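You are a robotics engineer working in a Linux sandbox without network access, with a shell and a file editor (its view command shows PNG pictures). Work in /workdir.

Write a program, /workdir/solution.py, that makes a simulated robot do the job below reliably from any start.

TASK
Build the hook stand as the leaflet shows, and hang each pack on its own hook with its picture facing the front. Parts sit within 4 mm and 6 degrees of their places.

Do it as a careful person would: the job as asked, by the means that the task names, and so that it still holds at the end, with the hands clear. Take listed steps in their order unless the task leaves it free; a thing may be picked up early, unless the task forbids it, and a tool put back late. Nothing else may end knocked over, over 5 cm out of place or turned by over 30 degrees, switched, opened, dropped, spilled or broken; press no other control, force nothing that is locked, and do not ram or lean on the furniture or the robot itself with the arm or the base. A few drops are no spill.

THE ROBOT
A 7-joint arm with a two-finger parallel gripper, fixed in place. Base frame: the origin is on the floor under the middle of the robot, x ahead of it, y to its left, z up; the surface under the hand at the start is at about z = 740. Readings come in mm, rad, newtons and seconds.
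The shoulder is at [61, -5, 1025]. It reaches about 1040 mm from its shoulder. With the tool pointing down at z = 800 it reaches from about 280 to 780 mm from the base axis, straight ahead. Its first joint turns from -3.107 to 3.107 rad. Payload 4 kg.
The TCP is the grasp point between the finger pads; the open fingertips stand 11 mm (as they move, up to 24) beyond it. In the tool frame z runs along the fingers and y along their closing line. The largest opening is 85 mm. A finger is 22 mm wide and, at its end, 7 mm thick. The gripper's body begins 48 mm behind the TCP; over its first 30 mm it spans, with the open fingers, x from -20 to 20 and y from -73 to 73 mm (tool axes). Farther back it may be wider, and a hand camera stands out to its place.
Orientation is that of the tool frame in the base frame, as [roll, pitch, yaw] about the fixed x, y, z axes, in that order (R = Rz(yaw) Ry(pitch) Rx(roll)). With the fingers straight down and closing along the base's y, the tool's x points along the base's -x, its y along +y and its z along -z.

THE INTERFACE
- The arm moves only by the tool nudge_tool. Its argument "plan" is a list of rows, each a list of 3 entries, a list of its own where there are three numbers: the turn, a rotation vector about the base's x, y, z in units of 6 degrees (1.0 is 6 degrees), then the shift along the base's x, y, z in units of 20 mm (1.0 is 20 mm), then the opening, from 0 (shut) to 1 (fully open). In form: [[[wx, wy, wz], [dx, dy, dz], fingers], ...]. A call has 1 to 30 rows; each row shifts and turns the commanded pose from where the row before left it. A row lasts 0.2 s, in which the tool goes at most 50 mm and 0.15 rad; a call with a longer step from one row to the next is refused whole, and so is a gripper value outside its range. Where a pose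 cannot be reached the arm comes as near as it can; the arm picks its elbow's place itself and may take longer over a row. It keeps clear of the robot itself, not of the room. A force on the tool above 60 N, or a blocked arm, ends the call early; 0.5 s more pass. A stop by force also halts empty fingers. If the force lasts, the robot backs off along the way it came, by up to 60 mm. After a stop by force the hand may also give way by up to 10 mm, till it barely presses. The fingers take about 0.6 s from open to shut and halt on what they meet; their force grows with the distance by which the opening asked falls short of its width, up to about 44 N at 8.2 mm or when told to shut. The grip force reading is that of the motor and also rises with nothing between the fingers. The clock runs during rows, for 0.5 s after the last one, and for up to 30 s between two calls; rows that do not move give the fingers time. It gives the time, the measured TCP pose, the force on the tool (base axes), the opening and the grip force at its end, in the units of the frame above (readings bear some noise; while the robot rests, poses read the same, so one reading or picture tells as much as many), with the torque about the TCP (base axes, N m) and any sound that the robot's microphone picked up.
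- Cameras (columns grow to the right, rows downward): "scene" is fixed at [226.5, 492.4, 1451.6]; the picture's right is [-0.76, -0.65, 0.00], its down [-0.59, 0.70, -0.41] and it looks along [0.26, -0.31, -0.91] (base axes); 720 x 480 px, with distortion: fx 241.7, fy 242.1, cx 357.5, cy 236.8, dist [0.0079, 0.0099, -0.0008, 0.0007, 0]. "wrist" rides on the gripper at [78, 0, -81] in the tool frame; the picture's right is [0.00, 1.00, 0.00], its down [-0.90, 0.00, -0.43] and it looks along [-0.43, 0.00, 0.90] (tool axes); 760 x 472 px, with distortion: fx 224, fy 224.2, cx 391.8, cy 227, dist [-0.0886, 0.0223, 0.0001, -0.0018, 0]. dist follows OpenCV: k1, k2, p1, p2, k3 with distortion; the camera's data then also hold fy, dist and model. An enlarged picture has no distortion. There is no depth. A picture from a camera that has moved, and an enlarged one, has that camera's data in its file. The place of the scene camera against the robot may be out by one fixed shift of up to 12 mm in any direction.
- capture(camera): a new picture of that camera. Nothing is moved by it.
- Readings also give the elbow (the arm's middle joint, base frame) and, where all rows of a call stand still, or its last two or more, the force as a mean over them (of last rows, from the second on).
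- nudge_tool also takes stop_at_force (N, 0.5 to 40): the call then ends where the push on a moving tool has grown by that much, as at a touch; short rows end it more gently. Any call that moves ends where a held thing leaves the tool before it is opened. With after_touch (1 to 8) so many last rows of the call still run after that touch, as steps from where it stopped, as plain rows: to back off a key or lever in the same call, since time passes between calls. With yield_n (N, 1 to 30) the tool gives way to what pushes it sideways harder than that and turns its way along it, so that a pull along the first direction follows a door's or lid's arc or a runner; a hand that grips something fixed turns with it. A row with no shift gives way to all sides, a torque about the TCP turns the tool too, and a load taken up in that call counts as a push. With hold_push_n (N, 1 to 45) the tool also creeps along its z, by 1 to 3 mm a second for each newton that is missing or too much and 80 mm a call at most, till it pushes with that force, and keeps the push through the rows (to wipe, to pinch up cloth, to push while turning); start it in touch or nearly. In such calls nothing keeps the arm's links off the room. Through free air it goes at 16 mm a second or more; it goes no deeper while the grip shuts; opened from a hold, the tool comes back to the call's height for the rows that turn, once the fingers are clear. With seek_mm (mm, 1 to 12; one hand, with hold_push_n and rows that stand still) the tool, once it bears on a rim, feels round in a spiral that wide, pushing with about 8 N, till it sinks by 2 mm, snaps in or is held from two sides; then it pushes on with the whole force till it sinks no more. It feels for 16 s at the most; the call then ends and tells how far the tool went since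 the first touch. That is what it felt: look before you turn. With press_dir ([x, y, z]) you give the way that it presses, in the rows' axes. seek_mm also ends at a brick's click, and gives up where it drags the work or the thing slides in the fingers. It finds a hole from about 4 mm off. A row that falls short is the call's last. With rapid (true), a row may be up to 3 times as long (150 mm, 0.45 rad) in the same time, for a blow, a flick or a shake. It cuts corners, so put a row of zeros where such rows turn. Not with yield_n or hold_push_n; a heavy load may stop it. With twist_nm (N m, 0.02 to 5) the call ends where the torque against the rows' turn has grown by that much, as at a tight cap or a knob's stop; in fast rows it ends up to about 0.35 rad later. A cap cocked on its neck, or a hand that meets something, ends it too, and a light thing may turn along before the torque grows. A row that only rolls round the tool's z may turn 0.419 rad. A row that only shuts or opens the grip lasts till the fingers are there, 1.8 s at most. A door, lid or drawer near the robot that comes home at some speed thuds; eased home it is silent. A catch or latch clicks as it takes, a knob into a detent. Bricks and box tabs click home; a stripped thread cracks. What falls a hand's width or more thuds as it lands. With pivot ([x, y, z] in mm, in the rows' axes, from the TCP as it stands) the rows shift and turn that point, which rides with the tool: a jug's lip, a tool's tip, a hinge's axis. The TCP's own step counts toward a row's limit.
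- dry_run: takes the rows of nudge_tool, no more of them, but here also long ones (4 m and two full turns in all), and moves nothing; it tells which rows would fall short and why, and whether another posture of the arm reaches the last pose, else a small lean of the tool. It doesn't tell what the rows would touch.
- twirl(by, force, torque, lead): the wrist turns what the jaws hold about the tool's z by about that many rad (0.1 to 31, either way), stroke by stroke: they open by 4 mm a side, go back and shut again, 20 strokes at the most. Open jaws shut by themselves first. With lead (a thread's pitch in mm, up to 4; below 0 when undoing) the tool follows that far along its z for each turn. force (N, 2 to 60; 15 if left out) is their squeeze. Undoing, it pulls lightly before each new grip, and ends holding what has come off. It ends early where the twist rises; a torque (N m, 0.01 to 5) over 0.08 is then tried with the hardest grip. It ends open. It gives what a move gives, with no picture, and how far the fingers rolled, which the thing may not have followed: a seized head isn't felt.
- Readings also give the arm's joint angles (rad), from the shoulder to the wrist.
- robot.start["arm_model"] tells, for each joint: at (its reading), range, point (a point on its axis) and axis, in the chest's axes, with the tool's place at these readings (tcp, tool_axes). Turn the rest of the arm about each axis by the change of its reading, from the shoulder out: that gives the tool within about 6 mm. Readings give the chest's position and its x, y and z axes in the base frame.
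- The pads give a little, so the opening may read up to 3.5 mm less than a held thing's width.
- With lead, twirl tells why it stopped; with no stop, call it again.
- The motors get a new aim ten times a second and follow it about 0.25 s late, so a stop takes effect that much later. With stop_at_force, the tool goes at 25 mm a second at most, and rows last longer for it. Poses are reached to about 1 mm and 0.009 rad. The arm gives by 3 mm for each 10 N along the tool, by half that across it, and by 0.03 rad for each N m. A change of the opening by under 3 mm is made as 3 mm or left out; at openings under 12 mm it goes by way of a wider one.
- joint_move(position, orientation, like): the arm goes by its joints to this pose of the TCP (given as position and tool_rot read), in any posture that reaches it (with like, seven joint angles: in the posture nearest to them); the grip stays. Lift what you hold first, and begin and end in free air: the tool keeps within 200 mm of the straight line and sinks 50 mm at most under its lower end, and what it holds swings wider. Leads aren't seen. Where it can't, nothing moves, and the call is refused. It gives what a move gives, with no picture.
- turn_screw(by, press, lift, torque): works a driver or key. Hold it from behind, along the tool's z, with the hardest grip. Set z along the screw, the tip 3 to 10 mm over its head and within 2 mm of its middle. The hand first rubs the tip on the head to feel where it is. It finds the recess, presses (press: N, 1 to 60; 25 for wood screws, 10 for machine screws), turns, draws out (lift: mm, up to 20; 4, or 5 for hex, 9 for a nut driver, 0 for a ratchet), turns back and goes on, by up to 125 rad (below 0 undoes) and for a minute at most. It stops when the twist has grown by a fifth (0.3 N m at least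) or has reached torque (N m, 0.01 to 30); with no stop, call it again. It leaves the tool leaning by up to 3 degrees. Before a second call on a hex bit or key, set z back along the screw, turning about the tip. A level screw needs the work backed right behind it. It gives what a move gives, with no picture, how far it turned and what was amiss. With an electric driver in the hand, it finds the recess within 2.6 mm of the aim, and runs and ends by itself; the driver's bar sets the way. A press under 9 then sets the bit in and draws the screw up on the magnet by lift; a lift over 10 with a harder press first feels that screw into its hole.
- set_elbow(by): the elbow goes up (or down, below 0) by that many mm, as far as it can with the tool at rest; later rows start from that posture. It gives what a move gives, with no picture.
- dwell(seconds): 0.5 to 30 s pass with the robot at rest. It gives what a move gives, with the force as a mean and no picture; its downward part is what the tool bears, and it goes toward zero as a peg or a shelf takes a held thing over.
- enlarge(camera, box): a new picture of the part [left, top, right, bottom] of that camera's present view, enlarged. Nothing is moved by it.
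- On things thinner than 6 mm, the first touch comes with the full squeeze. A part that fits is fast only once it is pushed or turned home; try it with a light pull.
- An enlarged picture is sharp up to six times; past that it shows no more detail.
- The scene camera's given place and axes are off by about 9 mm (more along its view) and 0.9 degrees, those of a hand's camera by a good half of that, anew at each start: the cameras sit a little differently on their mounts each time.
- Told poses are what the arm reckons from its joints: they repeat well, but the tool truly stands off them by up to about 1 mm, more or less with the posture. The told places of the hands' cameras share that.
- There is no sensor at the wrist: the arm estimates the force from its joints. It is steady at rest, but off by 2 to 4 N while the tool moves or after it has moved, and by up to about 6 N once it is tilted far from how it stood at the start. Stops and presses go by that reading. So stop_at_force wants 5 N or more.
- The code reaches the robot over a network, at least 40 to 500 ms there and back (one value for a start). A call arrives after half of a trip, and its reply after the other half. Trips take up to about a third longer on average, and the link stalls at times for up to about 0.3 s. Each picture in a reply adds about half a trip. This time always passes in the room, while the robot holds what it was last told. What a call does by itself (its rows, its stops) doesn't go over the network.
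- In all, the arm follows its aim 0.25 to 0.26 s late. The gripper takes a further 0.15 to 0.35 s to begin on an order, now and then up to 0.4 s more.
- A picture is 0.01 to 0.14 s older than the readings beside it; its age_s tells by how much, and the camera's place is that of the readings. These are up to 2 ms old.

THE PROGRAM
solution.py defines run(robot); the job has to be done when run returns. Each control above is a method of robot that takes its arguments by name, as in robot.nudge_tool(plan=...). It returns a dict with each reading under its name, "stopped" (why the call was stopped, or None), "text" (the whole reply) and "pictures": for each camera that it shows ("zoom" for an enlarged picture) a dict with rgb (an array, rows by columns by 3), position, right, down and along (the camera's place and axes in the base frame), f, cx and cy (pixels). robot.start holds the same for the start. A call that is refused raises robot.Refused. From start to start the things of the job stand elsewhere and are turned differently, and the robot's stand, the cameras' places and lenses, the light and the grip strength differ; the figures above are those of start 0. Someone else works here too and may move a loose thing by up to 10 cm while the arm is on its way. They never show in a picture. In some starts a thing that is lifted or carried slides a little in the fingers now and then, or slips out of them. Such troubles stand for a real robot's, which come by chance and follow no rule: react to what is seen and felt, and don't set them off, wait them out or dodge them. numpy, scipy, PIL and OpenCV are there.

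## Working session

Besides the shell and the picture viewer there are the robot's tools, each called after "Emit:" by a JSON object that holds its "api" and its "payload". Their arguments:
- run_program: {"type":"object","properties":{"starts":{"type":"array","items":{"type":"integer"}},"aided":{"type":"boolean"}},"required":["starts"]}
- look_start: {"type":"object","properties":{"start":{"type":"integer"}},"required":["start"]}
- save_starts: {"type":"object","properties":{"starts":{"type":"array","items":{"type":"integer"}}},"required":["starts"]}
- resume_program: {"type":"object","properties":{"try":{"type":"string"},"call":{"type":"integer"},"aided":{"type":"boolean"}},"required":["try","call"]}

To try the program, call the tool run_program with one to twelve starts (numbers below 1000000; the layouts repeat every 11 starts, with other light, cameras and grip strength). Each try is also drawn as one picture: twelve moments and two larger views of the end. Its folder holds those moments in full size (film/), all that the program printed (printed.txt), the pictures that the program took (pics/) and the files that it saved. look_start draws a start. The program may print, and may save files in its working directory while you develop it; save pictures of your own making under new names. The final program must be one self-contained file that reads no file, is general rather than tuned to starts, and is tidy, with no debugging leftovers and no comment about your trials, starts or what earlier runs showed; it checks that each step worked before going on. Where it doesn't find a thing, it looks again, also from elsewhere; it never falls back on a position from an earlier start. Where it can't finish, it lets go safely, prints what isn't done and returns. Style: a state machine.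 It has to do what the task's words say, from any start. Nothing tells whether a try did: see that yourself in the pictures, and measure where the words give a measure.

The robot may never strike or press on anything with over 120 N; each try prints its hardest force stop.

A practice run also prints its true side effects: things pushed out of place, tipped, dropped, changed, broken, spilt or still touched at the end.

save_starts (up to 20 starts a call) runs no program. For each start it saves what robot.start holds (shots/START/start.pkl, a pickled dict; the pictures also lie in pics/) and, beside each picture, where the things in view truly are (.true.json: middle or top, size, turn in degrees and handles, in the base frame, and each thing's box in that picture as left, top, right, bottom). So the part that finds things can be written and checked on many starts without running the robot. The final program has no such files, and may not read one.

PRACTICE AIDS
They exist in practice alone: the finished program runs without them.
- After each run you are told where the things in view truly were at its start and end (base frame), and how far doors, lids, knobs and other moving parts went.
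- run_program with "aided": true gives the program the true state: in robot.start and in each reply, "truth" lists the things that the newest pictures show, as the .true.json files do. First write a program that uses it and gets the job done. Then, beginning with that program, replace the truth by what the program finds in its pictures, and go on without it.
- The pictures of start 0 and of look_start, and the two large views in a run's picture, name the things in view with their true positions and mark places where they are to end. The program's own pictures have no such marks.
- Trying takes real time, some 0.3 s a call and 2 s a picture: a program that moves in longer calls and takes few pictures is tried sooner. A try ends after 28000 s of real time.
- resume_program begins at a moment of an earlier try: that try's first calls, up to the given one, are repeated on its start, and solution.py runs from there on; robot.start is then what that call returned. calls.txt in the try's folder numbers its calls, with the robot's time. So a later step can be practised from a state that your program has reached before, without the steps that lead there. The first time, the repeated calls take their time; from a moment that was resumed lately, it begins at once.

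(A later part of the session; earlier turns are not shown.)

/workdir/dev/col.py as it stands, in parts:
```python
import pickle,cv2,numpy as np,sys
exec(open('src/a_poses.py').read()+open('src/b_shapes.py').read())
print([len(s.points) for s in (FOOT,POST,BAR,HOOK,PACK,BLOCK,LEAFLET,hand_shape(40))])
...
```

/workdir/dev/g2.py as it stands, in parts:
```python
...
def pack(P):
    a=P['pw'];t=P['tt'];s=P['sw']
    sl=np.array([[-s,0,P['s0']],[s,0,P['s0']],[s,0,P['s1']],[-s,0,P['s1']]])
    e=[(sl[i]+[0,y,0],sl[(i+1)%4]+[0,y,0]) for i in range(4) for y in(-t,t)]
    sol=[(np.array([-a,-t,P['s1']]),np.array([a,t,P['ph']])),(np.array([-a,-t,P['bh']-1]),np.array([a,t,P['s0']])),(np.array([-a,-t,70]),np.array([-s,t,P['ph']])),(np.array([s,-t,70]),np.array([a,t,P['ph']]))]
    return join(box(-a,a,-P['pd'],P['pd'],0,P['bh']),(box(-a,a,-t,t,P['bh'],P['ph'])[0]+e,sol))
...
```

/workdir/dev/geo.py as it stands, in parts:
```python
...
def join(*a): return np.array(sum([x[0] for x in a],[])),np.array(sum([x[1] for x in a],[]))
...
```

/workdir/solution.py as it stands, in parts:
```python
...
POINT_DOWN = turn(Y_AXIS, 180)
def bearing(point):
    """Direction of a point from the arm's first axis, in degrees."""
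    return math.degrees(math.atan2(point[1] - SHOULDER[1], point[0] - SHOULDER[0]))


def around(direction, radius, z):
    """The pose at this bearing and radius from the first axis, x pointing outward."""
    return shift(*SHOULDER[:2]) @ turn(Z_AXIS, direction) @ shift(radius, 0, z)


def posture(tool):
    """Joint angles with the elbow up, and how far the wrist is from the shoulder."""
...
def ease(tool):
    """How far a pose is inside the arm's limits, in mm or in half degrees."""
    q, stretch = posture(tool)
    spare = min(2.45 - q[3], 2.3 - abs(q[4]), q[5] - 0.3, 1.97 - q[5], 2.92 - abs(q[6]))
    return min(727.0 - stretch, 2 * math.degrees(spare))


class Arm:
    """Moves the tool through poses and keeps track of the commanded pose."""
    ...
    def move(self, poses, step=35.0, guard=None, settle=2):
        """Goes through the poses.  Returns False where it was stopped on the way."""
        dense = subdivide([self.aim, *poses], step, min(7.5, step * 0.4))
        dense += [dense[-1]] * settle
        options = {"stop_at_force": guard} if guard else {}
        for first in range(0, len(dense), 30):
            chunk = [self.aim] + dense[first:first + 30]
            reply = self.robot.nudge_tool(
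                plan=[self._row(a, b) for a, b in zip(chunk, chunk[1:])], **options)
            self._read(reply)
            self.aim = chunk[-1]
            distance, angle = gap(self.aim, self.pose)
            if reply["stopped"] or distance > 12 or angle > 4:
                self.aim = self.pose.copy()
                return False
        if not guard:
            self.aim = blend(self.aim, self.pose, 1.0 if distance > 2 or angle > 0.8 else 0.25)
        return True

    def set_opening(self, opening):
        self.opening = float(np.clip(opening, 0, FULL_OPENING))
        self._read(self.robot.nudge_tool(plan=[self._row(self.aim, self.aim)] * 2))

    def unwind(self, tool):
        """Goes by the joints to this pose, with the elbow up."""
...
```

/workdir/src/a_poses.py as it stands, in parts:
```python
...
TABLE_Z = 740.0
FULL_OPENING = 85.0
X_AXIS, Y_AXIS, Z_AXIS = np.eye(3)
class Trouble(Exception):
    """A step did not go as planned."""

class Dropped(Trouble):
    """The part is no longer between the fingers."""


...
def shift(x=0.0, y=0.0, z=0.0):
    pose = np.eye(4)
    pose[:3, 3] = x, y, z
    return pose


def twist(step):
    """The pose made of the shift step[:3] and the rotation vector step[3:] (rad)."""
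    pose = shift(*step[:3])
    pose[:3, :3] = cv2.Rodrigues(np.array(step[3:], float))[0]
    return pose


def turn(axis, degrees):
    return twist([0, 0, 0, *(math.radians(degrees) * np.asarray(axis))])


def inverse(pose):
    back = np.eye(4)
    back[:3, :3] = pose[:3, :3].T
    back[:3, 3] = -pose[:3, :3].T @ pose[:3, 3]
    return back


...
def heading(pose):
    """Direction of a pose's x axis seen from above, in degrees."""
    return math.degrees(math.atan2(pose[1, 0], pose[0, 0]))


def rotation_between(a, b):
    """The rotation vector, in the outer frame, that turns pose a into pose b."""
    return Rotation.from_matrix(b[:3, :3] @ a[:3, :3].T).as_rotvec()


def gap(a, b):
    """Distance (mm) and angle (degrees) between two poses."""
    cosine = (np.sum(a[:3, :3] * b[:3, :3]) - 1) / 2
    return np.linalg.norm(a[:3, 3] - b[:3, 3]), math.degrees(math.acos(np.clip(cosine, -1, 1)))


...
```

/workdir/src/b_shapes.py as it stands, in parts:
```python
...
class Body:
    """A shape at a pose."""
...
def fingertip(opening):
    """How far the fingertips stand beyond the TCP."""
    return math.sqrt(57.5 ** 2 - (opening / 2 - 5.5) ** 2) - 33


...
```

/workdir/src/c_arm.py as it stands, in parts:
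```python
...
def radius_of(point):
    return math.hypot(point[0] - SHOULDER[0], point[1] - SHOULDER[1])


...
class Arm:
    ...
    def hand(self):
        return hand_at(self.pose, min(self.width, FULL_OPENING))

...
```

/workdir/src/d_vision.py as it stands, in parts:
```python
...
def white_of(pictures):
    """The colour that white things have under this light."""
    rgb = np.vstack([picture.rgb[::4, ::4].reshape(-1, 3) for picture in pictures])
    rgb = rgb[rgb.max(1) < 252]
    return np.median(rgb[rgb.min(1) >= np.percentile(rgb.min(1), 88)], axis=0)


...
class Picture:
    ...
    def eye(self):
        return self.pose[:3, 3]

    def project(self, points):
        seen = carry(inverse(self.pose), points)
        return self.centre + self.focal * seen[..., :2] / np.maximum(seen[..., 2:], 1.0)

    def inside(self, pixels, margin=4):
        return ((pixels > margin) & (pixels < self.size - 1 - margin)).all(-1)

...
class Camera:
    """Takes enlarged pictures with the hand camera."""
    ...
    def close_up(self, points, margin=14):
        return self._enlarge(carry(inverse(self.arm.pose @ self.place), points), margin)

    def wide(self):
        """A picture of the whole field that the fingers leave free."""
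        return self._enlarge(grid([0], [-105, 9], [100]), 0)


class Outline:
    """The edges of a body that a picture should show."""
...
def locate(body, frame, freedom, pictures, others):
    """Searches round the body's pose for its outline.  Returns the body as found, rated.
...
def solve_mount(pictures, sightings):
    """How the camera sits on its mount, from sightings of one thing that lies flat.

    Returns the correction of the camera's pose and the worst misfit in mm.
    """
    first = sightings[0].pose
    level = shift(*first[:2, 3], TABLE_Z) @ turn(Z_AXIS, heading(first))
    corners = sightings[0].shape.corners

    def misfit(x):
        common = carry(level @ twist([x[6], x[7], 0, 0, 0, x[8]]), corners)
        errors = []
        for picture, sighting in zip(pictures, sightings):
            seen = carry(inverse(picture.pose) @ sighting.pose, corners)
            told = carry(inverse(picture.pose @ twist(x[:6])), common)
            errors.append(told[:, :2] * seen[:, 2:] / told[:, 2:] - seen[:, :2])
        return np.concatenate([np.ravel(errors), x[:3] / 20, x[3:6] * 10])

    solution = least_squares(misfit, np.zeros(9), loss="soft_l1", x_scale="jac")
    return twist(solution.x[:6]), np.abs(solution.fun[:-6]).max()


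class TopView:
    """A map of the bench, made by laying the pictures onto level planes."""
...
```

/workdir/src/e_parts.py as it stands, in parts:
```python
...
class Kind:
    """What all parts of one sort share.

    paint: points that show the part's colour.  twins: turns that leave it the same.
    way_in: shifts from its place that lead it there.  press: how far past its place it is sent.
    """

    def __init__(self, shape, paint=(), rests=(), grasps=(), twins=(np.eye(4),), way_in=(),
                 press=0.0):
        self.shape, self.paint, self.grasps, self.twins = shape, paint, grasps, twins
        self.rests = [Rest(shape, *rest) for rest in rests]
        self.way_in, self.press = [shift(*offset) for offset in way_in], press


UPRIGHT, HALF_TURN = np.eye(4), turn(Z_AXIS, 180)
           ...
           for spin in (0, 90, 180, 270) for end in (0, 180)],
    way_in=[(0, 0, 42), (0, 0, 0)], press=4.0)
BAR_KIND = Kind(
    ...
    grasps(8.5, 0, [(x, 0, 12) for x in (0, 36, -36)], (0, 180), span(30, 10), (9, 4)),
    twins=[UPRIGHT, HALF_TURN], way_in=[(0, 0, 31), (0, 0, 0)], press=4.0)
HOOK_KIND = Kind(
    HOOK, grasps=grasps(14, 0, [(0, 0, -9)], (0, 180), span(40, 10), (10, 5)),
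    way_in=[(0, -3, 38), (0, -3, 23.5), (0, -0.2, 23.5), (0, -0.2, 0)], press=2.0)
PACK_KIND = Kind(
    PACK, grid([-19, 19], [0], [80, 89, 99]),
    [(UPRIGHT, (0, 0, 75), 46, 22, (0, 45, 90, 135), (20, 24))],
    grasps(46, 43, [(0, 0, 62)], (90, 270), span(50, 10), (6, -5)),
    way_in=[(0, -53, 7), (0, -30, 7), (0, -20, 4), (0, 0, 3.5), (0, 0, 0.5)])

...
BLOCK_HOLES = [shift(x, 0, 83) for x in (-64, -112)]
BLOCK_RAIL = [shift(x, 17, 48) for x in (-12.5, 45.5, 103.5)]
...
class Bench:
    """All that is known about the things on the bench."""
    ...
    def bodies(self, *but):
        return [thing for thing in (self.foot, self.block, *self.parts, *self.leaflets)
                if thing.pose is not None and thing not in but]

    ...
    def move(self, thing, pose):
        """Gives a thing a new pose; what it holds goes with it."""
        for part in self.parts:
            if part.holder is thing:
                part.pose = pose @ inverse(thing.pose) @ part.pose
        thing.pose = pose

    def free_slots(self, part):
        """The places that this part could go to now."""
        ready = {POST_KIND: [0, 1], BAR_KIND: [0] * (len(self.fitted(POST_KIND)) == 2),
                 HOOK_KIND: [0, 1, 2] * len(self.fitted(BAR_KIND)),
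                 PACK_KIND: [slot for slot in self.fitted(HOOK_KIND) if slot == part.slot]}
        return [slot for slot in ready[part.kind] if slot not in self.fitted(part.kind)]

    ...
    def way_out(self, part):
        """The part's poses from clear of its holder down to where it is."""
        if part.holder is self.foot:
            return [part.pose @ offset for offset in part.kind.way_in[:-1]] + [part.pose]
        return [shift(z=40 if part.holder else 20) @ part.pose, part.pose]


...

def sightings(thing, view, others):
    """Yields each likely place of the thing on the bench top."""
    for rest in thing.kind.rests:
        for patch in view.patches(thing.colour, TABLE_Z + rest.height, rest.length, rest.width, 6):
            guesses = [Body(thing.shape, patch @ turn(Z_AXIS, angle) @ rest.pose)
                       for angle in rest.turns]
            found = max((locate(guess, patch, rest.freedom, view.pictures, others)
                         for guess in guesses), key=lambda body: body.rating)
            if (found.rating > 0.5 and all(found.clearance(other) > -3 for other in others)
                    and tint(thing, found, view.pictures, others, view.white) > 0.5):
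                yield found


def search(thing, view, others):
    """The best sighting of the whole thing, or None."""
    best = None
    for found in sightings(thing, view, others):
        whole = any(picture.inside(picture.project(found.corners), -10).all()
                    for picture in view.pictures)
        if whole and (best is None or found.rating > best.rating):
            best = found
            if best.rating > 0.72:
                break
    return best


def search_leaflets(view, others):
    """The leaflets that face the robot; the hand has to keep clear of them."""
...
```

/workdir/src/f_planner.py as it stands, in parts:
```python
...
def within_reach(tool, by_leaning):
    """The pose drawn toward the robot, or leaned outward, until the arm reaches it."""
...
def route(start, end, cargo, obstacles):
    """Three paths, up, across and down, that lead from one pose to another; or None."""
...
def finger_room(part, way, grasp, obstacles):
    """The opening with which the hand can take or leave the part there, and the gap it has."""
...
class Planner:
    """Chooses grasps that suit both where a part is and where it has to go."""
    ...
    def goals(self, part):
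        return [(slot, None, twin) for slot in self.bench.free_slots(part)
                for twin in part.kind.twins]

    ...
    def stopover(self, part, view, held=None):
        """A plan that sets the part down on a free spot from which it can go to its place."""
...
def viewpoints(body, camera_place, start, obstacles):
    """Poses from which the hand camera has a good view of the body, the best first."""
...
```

```bash
cd /workdir; python3 - <<'E'
s=open('src/e_parts.py').read()
s=s.replace('''    way_in: shifts from its place that lead it there.  press: how far past its place it is sent.
    """

    def __init__(self, shape, paint=(), rests=(), grasps=(), twins=(np.eye(4),), way_in=(),
                 press=0.0):
''','''    way_in: shifts from its place that lead it there.  press: how far past its place it is sent.
    play: how far it may sit off a seat, as shifts and turns about `pivot`.
    """

    def __init__(self, shape, paint=(), rests=(), grasps=(), twins=(np.eye(4),), way_in=(),
                 press=0.0, pivot=(0, 0, 0), play=()):
        self.pivot, self.play = shift(*pivot), play
''')
s=s.replace("way_in=[(0, 0, 42), (0, 0, 0)], press=4.0)","way_in=[(0, 0, 42), (0, 0, 0)], press=4.0, pivot=(0, 0, -60), play=(2, 2, 4, 2, 2, 2))")
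s=s.replace("way_in=[(0, 0, 31), (0, 0, 0)], press=4.0)","way_in=[(0, 0, 31), (0, 0, 0)], press=4.0,\n    play=(5, 5, 5, 1.5, 1.5, 1.5))")
s=s.replace("(0, -0.2, 0)], press=2.0)","(0, -0.2, 0)], press=2.0,\n    play=(5, 3, 3, 3, 2, 2))")
s=s.replace("(0, 0, 3.5), (0, 0, 0.5)])","(0, 0, 3.5), (0, 0, 0.5)],\n    pivot=(0, 0, 94), play=(5, 10, 4, 4, 3, 6))")
open('src/e_parts.py','w').write(s)
E
cat > src/g_job.py <<'E'


# --------------------------------------------------------------------- state machine

State = enum.Enum("State", "FIND_FOOT CALIBRATE SURVEY CHOOSE APPROACH GRIP CARRY INSERT "
                           "RELEASE VERIFY REVIEW PARK DONE")
ON_BENCH = (8, 8, 0, 0, 0, 5)
IN_HAND = (8, 1.2, 8, 0.7, 8, 0.7)
CLEAR_SIGHTING = 0.5
TRIES_PER_PART = 6
TROUBLES_IN_ALL = 30


def overview(direction, radius=440):
    return around(direction, radius, 1270) @ turn(Y_AXIS, -10) @ HALF_TURN @ POINT_DOWN


class Job:
    """Each state is a method that does one step, checks it and names the next state."""

    def __init__(self, robot):
        self.robot = robot
        self.arm = Arm(robot)
        self.camera = Camera(robot, self.arm)
        self.bench = Bench()
        self.planner = Planner(self.bench)
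        self.view = None  # the latest map of the bench
        self.part = self.plan = None  # what is being worked on, and how
        self.load = None  # the held part, in the tool's frame
        self.troubles = 0

    def run(self):
        state = State.FIND_FOOT
        while state is not State.DONE:
            try:
                state = getattr(self, state.name.lower())()
            except (Trouble, self.robot.Refused) as trouble:
                print(f"{state.name}: {trouble}")
                state = self.recover(state, trouble)
        undone = [part.name for part in self.bench.parts if part.holder is not self.bench.foot]
        print("Not in place: " + ", ".join(undone) if undone else "The stand is complete.")

    def recover(self, state, trouble):
        self.troubles += 1
        if state is State.PARK:
            return State.DONE
        if self.troubles > TROUBLES_IN_ALL:
            return State.PARK
        if state in (State.FIND_FOOT, State.CALIBRATE):
            return State.FIND_FOOT if self.troubles < 4 else State.PARK
        if self.part and not isinstance(trouble, Moved):
            self.part.tries += 1
        if isinstance(trouble, Dropped):
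            self.load, self.part.pose, self.part.holder = None, None, None
        return State.SURVEY

    # Moving.

    def obstacles(self):
        return self.bench.bodies(self.part) if self.load else self.bench.bodies()

    def go(self, poses, **options):
        """Moves the tool and makes sure that a held part came along."""
        arrived = self.arm.move(poses, **options) if len(poses) else True
        if self.load:
            self.part.pose = self.arm.pose @ self.load.pose
            if not self.gripping():
                raise Dropped(f"the {self.part.name} left the fingers")
        return arrived

    def gripping(self):
        grasp = self.plan.grasp
        return max(grasp.width - 5, grasp.ask + 0.6) < self.arm.width < grasp.width + 3

    def travel(self, target, watch=False):
        """Goes up, across and down; with `watch` it looks at the bench before going down."""
        paths = route(self.arm.aim, target, Cargo(self.arm.opening, self.load), self.obstacles())
        if not paths:
            raise Trouble("no free way")
        up, across, down = paths
        if not self.go(up[1:] + across[1:]):
            raise Trouble("stopped on the way")
        if watch:
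            self.watch()
        if not self.go(down[1:], settle=3):
            raise Trouble("stopped on the way down")

    # Looking.

    def measure(self, thing, frame, freedom, picture):
        return locate(thing, frame, freedom, [picture], self.bench.bodies(thing))

    def measure_at_rest(self, thing, picture):
        if thing.holder:
            return self.measure(thing, thing.pose @ thing.kind.pivot, thing.kind.play, picture)
        return self.measure(thing, shift(*thing.middle), ON_BENCH, picture)

    def measure_load(self):
        """Measures how the part sits in the fingers; returns how far it has slid."""
        part = self.part
        picture = self.camera.close_up(part.corners)
        for widen in (1, 3):
            freedom = np.array(IN_HAND) * [widen, 1, widen, 1, widen, 1]
            frame = self.arm.pose @ shift(z=fingertip(self.plan.grasp.width) - 12)
            found = self.measure(part, frame, freedom, picture)
            if found.rating > CLEAR_SIGHTING:
                slid = np.linalg.norm(found.corners - part.corners, axis=1).max()
                part.pose, self.load.pose = found.pose, inverse(self.arm.pose) @ found.pose
                return slid
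        raise Trouble(f"cannot make out the {part.name} in the fingers")

    def measure_support(self):
        """Measures the stand by the thing that the held part is to go onto."""
        support = self.bench.support(self.part.kind, self.plan.slot)
        picture = self.camera.close_up(support.corners)
        if support.kind is HOOK_KIND:
            found = self.measure_at_rest(support, picture)
        else:
            found = self.measure(support, shift(*support.middle), (6, 6, 0, 0, 0, 2), picture)
        if found.rating < CLEAR_SIGHTING:
            raise Moved(f"the {support.name} is not where it was")
        if support.kind is HOOK_KIND:
            support.pose = found.pose
        else:
            foot = self.bench.foot
            self.bench.move(foot, found.pose @ inverse(support.pose) @ foot.pose)

    def watch(self):
        """Makes sure that the things in view still stand where they did."""
        picture = self.camera.wide()
        for thing in self.obstacles():
            if thing in self.bench.leaflets or thing.holder:
                continue
            outline = Outline(picture, thing, self.bench.bodies(thing))
            if outline.weights.sum() > 2.5 * thing.shape.radius and picture.inside(
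                    picture.project(thing.middle)):
                found = self.measure_at_rest(thing, picture)
                if found.rating < 0.42:
                    raise Moved(f"the {thing.name} is not where it was")
                if gap(found.pose, thing.pose)[0] > 4:
                    self.bench.move(thing, found.pose)

    def close_ups(self, thing, count=3):
        """Yields pictures of the thing, each from another side."""
        self.arm.opening = self.arm.opening if self.load else FULL_OPENING
        taken = []
        for tool in viewpoints(thing, self.camera.place, self.arm.aim, self.obstacles()):
            if all(gap(tool, other)[1] > 30 for other in taken):
                self.travel(tool)
                yield self.camera.close_up(thing.corners, 25)
                taken.append(tool)
                if len(taken) == count:
                    return

    def read_facing(self, pack, picture):
        """Turns the pack's pose so that its picture is at the front; True if it was not."""
        share = front_share(pack, [picture], self.bench.bodies(pack), self.bench.white)
        if share is None or 0.3 < share < 0.7:
            return False
        pack.facing_known = True
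        if share < 0.5:
            pack.pose = pack.pose @ HALF_TURN
        return share < 0.5

    def inspect_pack(self, pack):
        for picture in self.close_ups(pack):
            found = self.measure_at_rest(pack, picture)
            if found.rating < CLEAR_SIGHTING:
                raise Moved(f"the {pack.name} is not where it was")
            pack.pose = found.pose
            self.read_facing(pack, picture)
            if pack.facing_known:
                return
        raise Trouble(f"cannot tell which way the {pack.name} faces")

    # States.

    def find_foot(self):
        foot, start = self.bench.foot, bearing(self.arm.pose[:3, 3])
        self.arm.opening = FULL_OPENING
        self.go([within_reach(shift(z=max(0, 1130 - self.arm.aim[2, 3])) @ self.arm.aim, False)])
        self.arm.unwind(overview(start))
        foot.pose = None
        for offset in (0, 35, 70, 105, -35, -70, -105):
            self.travel(overview(float(np.clip(start + offset, -150, 150))))
            picture = self.camera.wide()
            self.bench.white = white_of([picture])
            found = search(foot, TopView([picture], self.bench.white), [], uncalibrated=True)
            if found:
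                foot.pose = laid_flat(found.pose)
                return State.CALIBRATE
        raise Trouble("the foot is nowhere to be seen")

    def calibrate(self):
        """Looks at the foot from several sides to learn how the camera sits on the hand."""
        foot, pictures, seen = self.bench.foot, [], []
        direction, radius = bearing(foot.middle), radius_of(foot.middle)
        for roll, lean, z in ((180, 0, 1160), (90, 12, 1045), (50, 25, 1045), (180, 0, 1045),
                              (270, 12, 1045), (305, 25, 1045)):
            tool = around(direction, min(radius - 60 - 4 * lean, 590), z)
            self.travel(within_reach(tool @ turn(Y_AXIS, -lean) @ turn(Z_AXIS, -roll) @ POINT_DOWN,
                                     False))
            picture = self.camera.close_up(foot.corners, 22)
            found = locate(foot, shift(*foot.middle), (28, 28, 18, 1.5, 1.5, 3), [picture], [])
            if found.rating > 0.7:
                pictures.append(picture)
                seen.append(found)
        if len(seen) < 4:
            raise Trouble("the foot was not seen often enough")
        correction, foot.pose, misfit = solve_mount(pictures, seen)
        if misfit > 4:
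            raise Trouble("the views of the foot disagree")
        self.camera.mount = self.camera.mount @ correction
        return State.SURVEY

    def survey(self):
        """Finds every thing on the bench, looking from further places while one is missing."""
        bench, pictures = self.bench, []
        self.arm.opening = self.arm.opening if self.load else FULL_OPENING
        middle = bearing(bench.foot.middle)
        things = [thing for thing in (bench.foot, bench.block, *bench.parts)
                  if thing.holder is None and not (self.load and thing is self.part)]
        guesses = {thing: thing.pose for thing in things}
        for places in ([(26, 440), (0, 440), (-28, 440)], [(-14, 350), (14, 350), (48, 440)],
                       [(15, 520), (-15, 520), (-50, 440)]):
            for offset, radius in places:
                self.travel(within_reach(overview(middle + offset, radius), False))
                pictures.append(self.camera.wide())
            bench.white = white_of(pictures)
            self.view = TopView(pictures, bench.white)
            things = [thing for thing in things if not self.find(thing)]
            if not bench.leaflets:
                bench.leaflets = search_leaflets(self.view, bench.bodies())
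            if not things:
                break
        for thing in things:
            if thing is bench.foot:
                raise Trouble("the foot is not to be seen")
            thing.pose = None
        return State.CHOOSE

    def find(self, thing):
        """Finds a thing in the latest map; True if it is there."""
        bench = self.bench
        if thing.holder:
            return True
        if thing.pose is not None:
            found = locate(thing, shift(*thing.middle), ON_BENCH, self.view.pictures,
                           bench.bodies(thing))
            if found.rating > 0.62:
                if gap(found.pose, thing.pose)[0] > 4:
                    bench.move(thing, found.pose)
                return True
        others = [body for body in bench.bodies(thing) if getattr(body, "holder", None) is not thing]
        found = search(thing, self.view, others)
        if not found:
            return False
        if thing is bench.block and thing.pose is None:
            for part, seat in zip(bench.posts + bench.hooks, BLOCK_HOLES + BLOCK_RAIL):
                part.pose, part.holder = found.pose @ seat, thing
            thing.pose = found.pose
        bench.move(thing, found.pose)
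        thing.facing_known = thing.kind is not PACK_KIND
        return True

    def choose(self):
        """Takes the next part in the leaflet's order and plans its move."""
        bench, planner = self.bench, self.planner
        if self.load:
            return self.replan()
        for step in bench.steps:
            parts = [part for part in step if part.holder is not bench.foot and part.pose is not None
                     and part.tries < TRIES_PER_PART and bench.free_slots(part)]
            parts.sort(key=lambda part: (part.tries, radius_of(part.middle)))
            for self.part in parts:
                if not self.part.facing_known:
                    self.inspect_pack(self.part)
                self.plan = planner.choose(self.part, planner.goals(self.part))
                if self.plan:
                    return State.APPROACH
            for self.part in parts:
                self.plan = planner.stopover(self.part, self.view)
                if self.plan:
                    return State.APPROACH
        self.part = None
        return State.REVIEW

    def replan(self):
        """Plans anew for the part as it now sits in the fingers."""
        held = self.plan.grasp._replace(pose=inverse(self.load.pose))
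        plan = None
        if self.part.tries < TRIES_PER_PART:
            plan = self.planner.choose(self.part, self.planner.goals(self.part), held)
        plan = plan or self.planner.stopover(self.part, self.view, held)
        if not plan:
            raise Trouble(f"nowhere to put the {self.part.name}")
        self.plan = plan
        return State.CARRY

    def approach(self):
        part, grasp = self.part, self.plan.grasp
        self.arm.opening = self.plan.take
        self.travel(part.pose @ grasp.pose @ shift(z=-BACK_OFF), watch=True)
        picture = self.camera.close_up(part.corners, 20)
        found = self.measure_at_rest(part, picture)
        if found.rating < CLEAR_SIGHTING:
            raise Trouble(f"the {part.name} is not where it was")
        part.pose = found.pose
        if part.kind is PACK_KIND and self.read_facing(part, picture):
            return State.CHOOSE
        if finger_room(part, self.bench.way_out(part), grasp, self.bench.bodies(part))[1] < 0.5:
            return State.CHOOSE
        return State.GRIP

    def grip(self):
        part, grasp = self.part, self.plan.grasp
        way = [pose @ grasp.pose for pose in self.bench.way_out(part)]
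        before = way[-1] @ shift(z=-BACK_OFF)
        self.go([before, way[-1] @ shift(z=-45)], step=15, settle=0)
        if self.go([way[-1]], step=8, guard=12):
            self.arm.set_opening(grasp.ask)
            if self.gripping():
                self.load, part.holder = Body(part.shape, inverse(grasp.pose)), None
                if not self.go(way[-2::-1], step=8, guard=25):
                    raise Trouble(f"the {part.name} does not come free")
                return State.CARRY
            self.arm.set_opening(self.plan.take)
        self.go([before], step=15)
        raise Trouble(f"could not take hold of the {part.name}")

    def way_in(self):
        plan = self.plan
        return self.planner.way_in(self.part, plan.slot, plan.spot, plan.twin)

    def carry(self):
        self.travel(self.way_in()[0] @ inverse(self.load.pose), watch=True)
        return State.INSERT

    def insert(self):
        """Measures part and place, leads the part in gently and checks that it is home."""
        part, plan = self.part, self.plan
        self.measure_load()
        if plan.slot is not None:
            self.measure_support()
        way = self.way_in()
        tools = [pose @ inverse(self.load.pose) for pose in way]
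        press = shift(z=-part.kind.press if plan.slot is not None else -1)
        self.go([tools[0]], step=10)
        path = [tool for tool in tools[1:-1] for _ in range(3)] + [press @ tools[-1]]
        self.go(path, step=6, guard=14, settle=3)
        self.measure_load()
        if np.abs(part.corners - carry(way[-1], part.shape.corners))[:, 2].max() < 5 and gap(part.pose, way[-1])[0] < 4:
            return State.RELEASE
        here = self.arm.pose[:3, 3]
        detours = [gap(a, self.arm.pose)[0] + gap(b, self.arm.pose)[0] - gap(a, b)[0]
                   for a, b in zip(tools, tools[1:])]
        self.go([tool for tool in tools[np.argmin(detours)::-1] for _ in range(2)], step=6)
        part.tries += 1
        if part.tries >= TRIES_PER_PART:
            raise Trouble(f"the {part.name} does not go in")
        print(f"INSERT: the {part.name} did not go home")
        return State.INSERT

    def release(self):
        part, plan = self.part, self.plan
        self.arm.set_opening(plan.leave)
        self.load = None
        part.pose = self.way_in()[-1] @ inverse(plan.twin)
        if plan.slot is not None:
            part.slot, part.holder = plan.slot, self.bench.foot
        self.go([self.arm.aim @ shift(z=-20), self.arm.aim @ shift(z=-BACK_OFF)], step=12, settle=3)
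        return State.VERIFY

    def verify(self):
        part = self.part
        first = self.camera.close_up(part.corners, 20)
        for picture in itertools.chain([first], self.close_ups(part, 2)):
            found = self.measure_at_rest(part, picture)
            if found.rating > CLEAR_SIGHTING:
                part.pose = found.pose
                return State.CHOOSE
        raise Dropped(f"the {part.name} did not stay where it was put")

    def review(self):
        return State.PARK

    def park(self):
        self.travel(overview(bearing(self.arm.pose[:3, 3])))
        return State.DONE


def run(robot):
    Job(robot).run()
E
python3 - <<'E'
s=open('src/a_poses.py').read()
s=s.replace('''class Dropped(''','''class Moved(Trouble):
    """A thing is no longer where it was seen."""


class Dropped(''')
s=s.replace('''def rotation_between''','''def laid_flat(pose):
    return shift(*pose[:2, 3], TABLE_Z) @ turn(Z_AXIS, heading(pose))


def rotation_between''',1)
open('src/a_poses.py','w').write(s)
s=open('src/d_vision.py').read()
s=s.replace('''    first = sightings[0].pose
    level = shift(*first[:2, 3], TABLE_Z) @ turn(Z_AXIS, heading(first))
    corners = sightings[0].shape.corners

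    def misfit(x):
        common = carry(level @ twist([x[6], x[7], 0, 0, 0, x[8]]), corners)
''','''    corners, first = sightings[0].shape.corners, laid_flat(sightings[0].pose)

    def place(x):
        return first @ twist([x[6], x[7], 0, 0, 0, x[8]])

    def misfit(x):
        common = carry(place(x), corners)
''').replace("return twist(solution.x[:6]), np.abs","return twist(solution.x[:6]), place(solution.x), np.abs").replace("Returns the correction of the camera's pose and the worst misfit in mm.","Returns the correction of the camera's pose, the thing's pose and the worst misfit in mm.")
open('src/d_vision.py','w').write(s)
s=open('src/e_parts.py').read()
s=s.replace("def sightings(thing, view, others):","def sightings(thing, view, others, uncalibrated=False):")
s=s.replace("found = max((locate(guess, patch, rest.freedom, view.pictures, others)","freedom = (15, 15, 18, 1, 1, 4) if uncalibrated else rest.freedom\n            found = max((locate(guess, patch, freedom, view.pictures, others)")
s=s.replace("def search(thing, view, others):","def search(thing, view, others, uncalibrated=False):").replace("for found in sightings(thing, view, others):\n        whole","for found in sightings(thing, view, others, uncalibrated):\n        whole")
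open('src/e_parts.py','w').write(s)
E
cat > dev/wrap.py <<'E'


# ======================= development wrapper =======================
import pickle, time, traceback, os
np.set_printoptions(precision=1, suppress=True, linewidth=200)
_LOG = open('log.txt', 'w'); _N = [0]; _TRUTH = {}
_print = print
def _log(*a): _print(*a, file=_LOG, flush=True)
def print(*a): _print(*a); _log('PRINT', *a)
class _Spy:
    def __init__(s, r): s.r = r; s.start = r.start; s.Refused = r.Refused; s.n = 0; s.t = 0
    def __getattr__(s, name):
        def call(**k):
            rep = getattr(s.r, name)(**k); s.n += 1
            if rep.get('truth'): _TRUTH['t'] = rep['truth']
            if 'position' in rep and name != 'enlarge':
                s.t = rep['time_s']
                T = shift(*rep['position']); T[:3, :3] = Rotation.from_euler('xyz', rep['tool_rot']).as_matrix()
                snd = [l for l in rep['text'].split('\n') if 'sound' in l.lower() or 'hear' in l.lower()]
                _log(f"   #{s.n} t{s.t:.0f} {name[:5]} n{len(k.get('plan', []))} g{k.get('stop_at_force')} p{np.array(rep['position'])} F{np.array(rep['force'])} w{rep['grip_width']} f{rep['finger_force']} dq{np.abs(np.array(rep['joint angles']) - posture(T)[0]).max():.2f} e{ease(T):.0f}", rep['stopped'] or '', *snd)
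            return rep
        return call
def _overlay(pic, body, others):
    im = pic.rgb[:, :, ::-1].copy()
    o = Outline(pic, body, others, 3000)
    for u in o.pixels: cv2.circle(im, (int(round(u[0] * 8)), int(round(u[1] * 8))), 7, (255, 255, 0), -1, 8, 3)
    return im
_measure = Job.measure
def _m(self, thing, frame, freedom, picture):
    f = _measure(self, thing, frame, freedom, picture); _N[0] += 1
    d = inverse(thing.pose) @ f.pose
    _log(f" m{_N[0]} {thing.name} r{f.rating:.2f} v{f.on_view:.0f} f{picture.focal:.0f} d{d[:3, 3]} {np.degrees(rotation_between(np.eye(4), d))} at{f.middle}")
    others = self.bench.bodies(thing)
    if picture.focal > 420 or f.rating < 0.6 or thing is self.part:
        cv2.imwrite(f'm{_N[0]:03d}.jpg', _overlay(picture, f, others), [1, 85])
    names = {id(v): k for k, v in globals().items() if isinstance(v, Shape)}
    if not hasattr(picture, 'tag'):
        picture.tag = _N[0]; cv2.imwrite(f'p{_N[0]:03d}.jpg', picture.rgb[:, :, ::-1], [1, 97])
    pickle.dump(dict(pic=picture.tag, pose=picture.pose, focal=picture.focal, centre=picture.centre, tool=picture.hand.pose, width=self.arm.width, name=thing.name, shape=names[id(thing.shape)], guess=thing.pose, found=f.pose, rating=f.rating, frame=frame, freedom=freedom, white=self.bench.white, others=[(names[id(o.shape)], o.pose) for o in others]), open(f'm{_N[0]:03d}.pkl', 'wb'))
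    return f
Job.measure = _m
_front = front_share
def front_share(*a):
    v = _front(*a); _log(' facing', a[0].name, v); return v
def _wrap(name):
    fn = getattr(Job, name)
    def w(self):
        t0 = time.process_time()
        _log(name.upper(), self.part.name if self.part else '')
        r = fn(self)
        if name == 'choose' and self.plan and self.part:
            g = self.plan.grasp
            _log(f'  plan {self.part.name} slot {self.plan.slot} lean {math.degrees(math.acos(min(1, abs(g.pose[2, 2])))):.0f} cost {g.cost} open {self.plan.take}/{self.plan.leave}')
        if name == 'calibrate': _log('  mount', self.camera.mount[:3, 3], np.degrees(rotation_between(np.eye(4), self.camera.mount)))
        if name == 'survey':
            _log('  ', [(getattr(b, 'name', 'leaflet'), b.middle.round().tolist(), round(heading(b.pose))) for b in self.bench.bodies() if not getattr(b, 'holder', None)])
            pickle.dump(dict(white=self.view.white, pics=[dict(rgb=cv2.imencode('.jpg', p.rgb, [1, 97])[1], pose=p.pose, focal=p.focal, centre=p.centre, tool=p.hand.pose, width=self.arm.width) for p in self.view.pictures], bodies=[(b.name, b.pose, b.holder and b.holder.name, b.slot) for b in (self.bench.foot, self.bench.block, *self.bench.parts)], leaflets=[l.pose for l in self.bench.leaflets], truth=_TRUTH.get('t')), open(f'survey{self.robot.n}.pkl', 'wb'))
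        if time.process_time() - t0 > 4: _log(f'  cpu {time.process_time() - t0:.1f}')
        return r
    setattr(Job, name, w)
for _s in State:
    if _s is not State.DONE: _wrap(_s.name.lower())
def run(robot):
    try: Job(_Spy(robot)).run()
    except Exception: _log(traceback.format_exc()); raise
E
cat > dev/mk.sh <<'E'
#!/bin/bash
cd /workdir; cat src/*.py dev/wrap.py > solution.py; python3 -m py_compile solution.py && python3 -m pyflakes solution.py 2>/dev/null | head
E
chmod +x dev/mk.sh; dev/mk.sh
```

```text
(no output)
```

Emit:
{"api": "run_program", "payload": {"starts": [0]}}

```text
start 0: the program ran to its end; ended at 326 s after 146 calls; force stops 0; side effects: none; picture: runs/010_start0/film.png
truly, at the start (base frame, mm): stand foot middle [270.0, 477.0, 761.0], turned -41.0 degrees; square post middle [457.0, 374.0, 823.0], turned -27.0 degrees; square post middle [435.0, 331.0, 823.0], turned -27.0 degrees; crossbar middle [169.0, 376.0, 752.0], turned -66.0 degrees; loop hook middle [399.0, 291.0, 771.0], turned -117.0 degrees; bag clip pack middle [57.0, 543.0, 792.0], turned -35.0 degrees; loop hook middle [373.0, 239.0, 771.0], turned -117.0 degrees; jar label pack middle [194.0, 655.0, 792.0], turned -50.0 degrees; loop hook middle [347.0, 188.0, 771.0], turned -117.0 degrees; drying sachet pack middle [68.0, 605.0, 792.0], turned -51.0 degrees; hook block middle [406.0, 274.0, 762.0], turned -117.0 degrees; sale flash middle [599.0, 146.0, 783.0], turned -45.0 degrees; top rail middle [567.0, 58.0, 751.0], turned -45.0 degrees; sign frame middle [680.0, 171.0, 799.0], turned -45.0 degrees; fitting block middle [652.0, 143.0, 749.0], turned -45.0 degrees; sign stem middle [670.0, 76.0, 781.0], turned 135.0 degrees
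truly, at the end (base frame, mm): stand foot middle [270.0, 477.0, 761.0], turned -41.0 degrees; square post middle [380.0, 428.0, 827.0], turned 49.0 degrees; square post middle [206.0, 578.0, 827.0], turned 49.0 degrees; crossbar middle [293.0, 503.0, 895.0], turned 139.0 degrees; loop hook middle [273.0, 479.0, 887.0], turned -41.0 degrees; bag clip pack middle [57.0, 543.0, 792.0], turned -35.0 degrees; loop hook middle [373.0, 239.0, 771.0], turned -117.0 degrees; jar label pack middle [274.0, 480.0, 837.0], turned -40.0 degrees; loop hook middle [346.0, 188.0, 771.0], turned -117.0 degrees; drying sachet pack middle [68.0, 605.0, 792.0], turned -51.0 degrees
INSERT: the crossbar did not go home
APPROACH: the hook 2 is not where it was
Not in place: hook 2, hook 3, blue pack, purple pack
```

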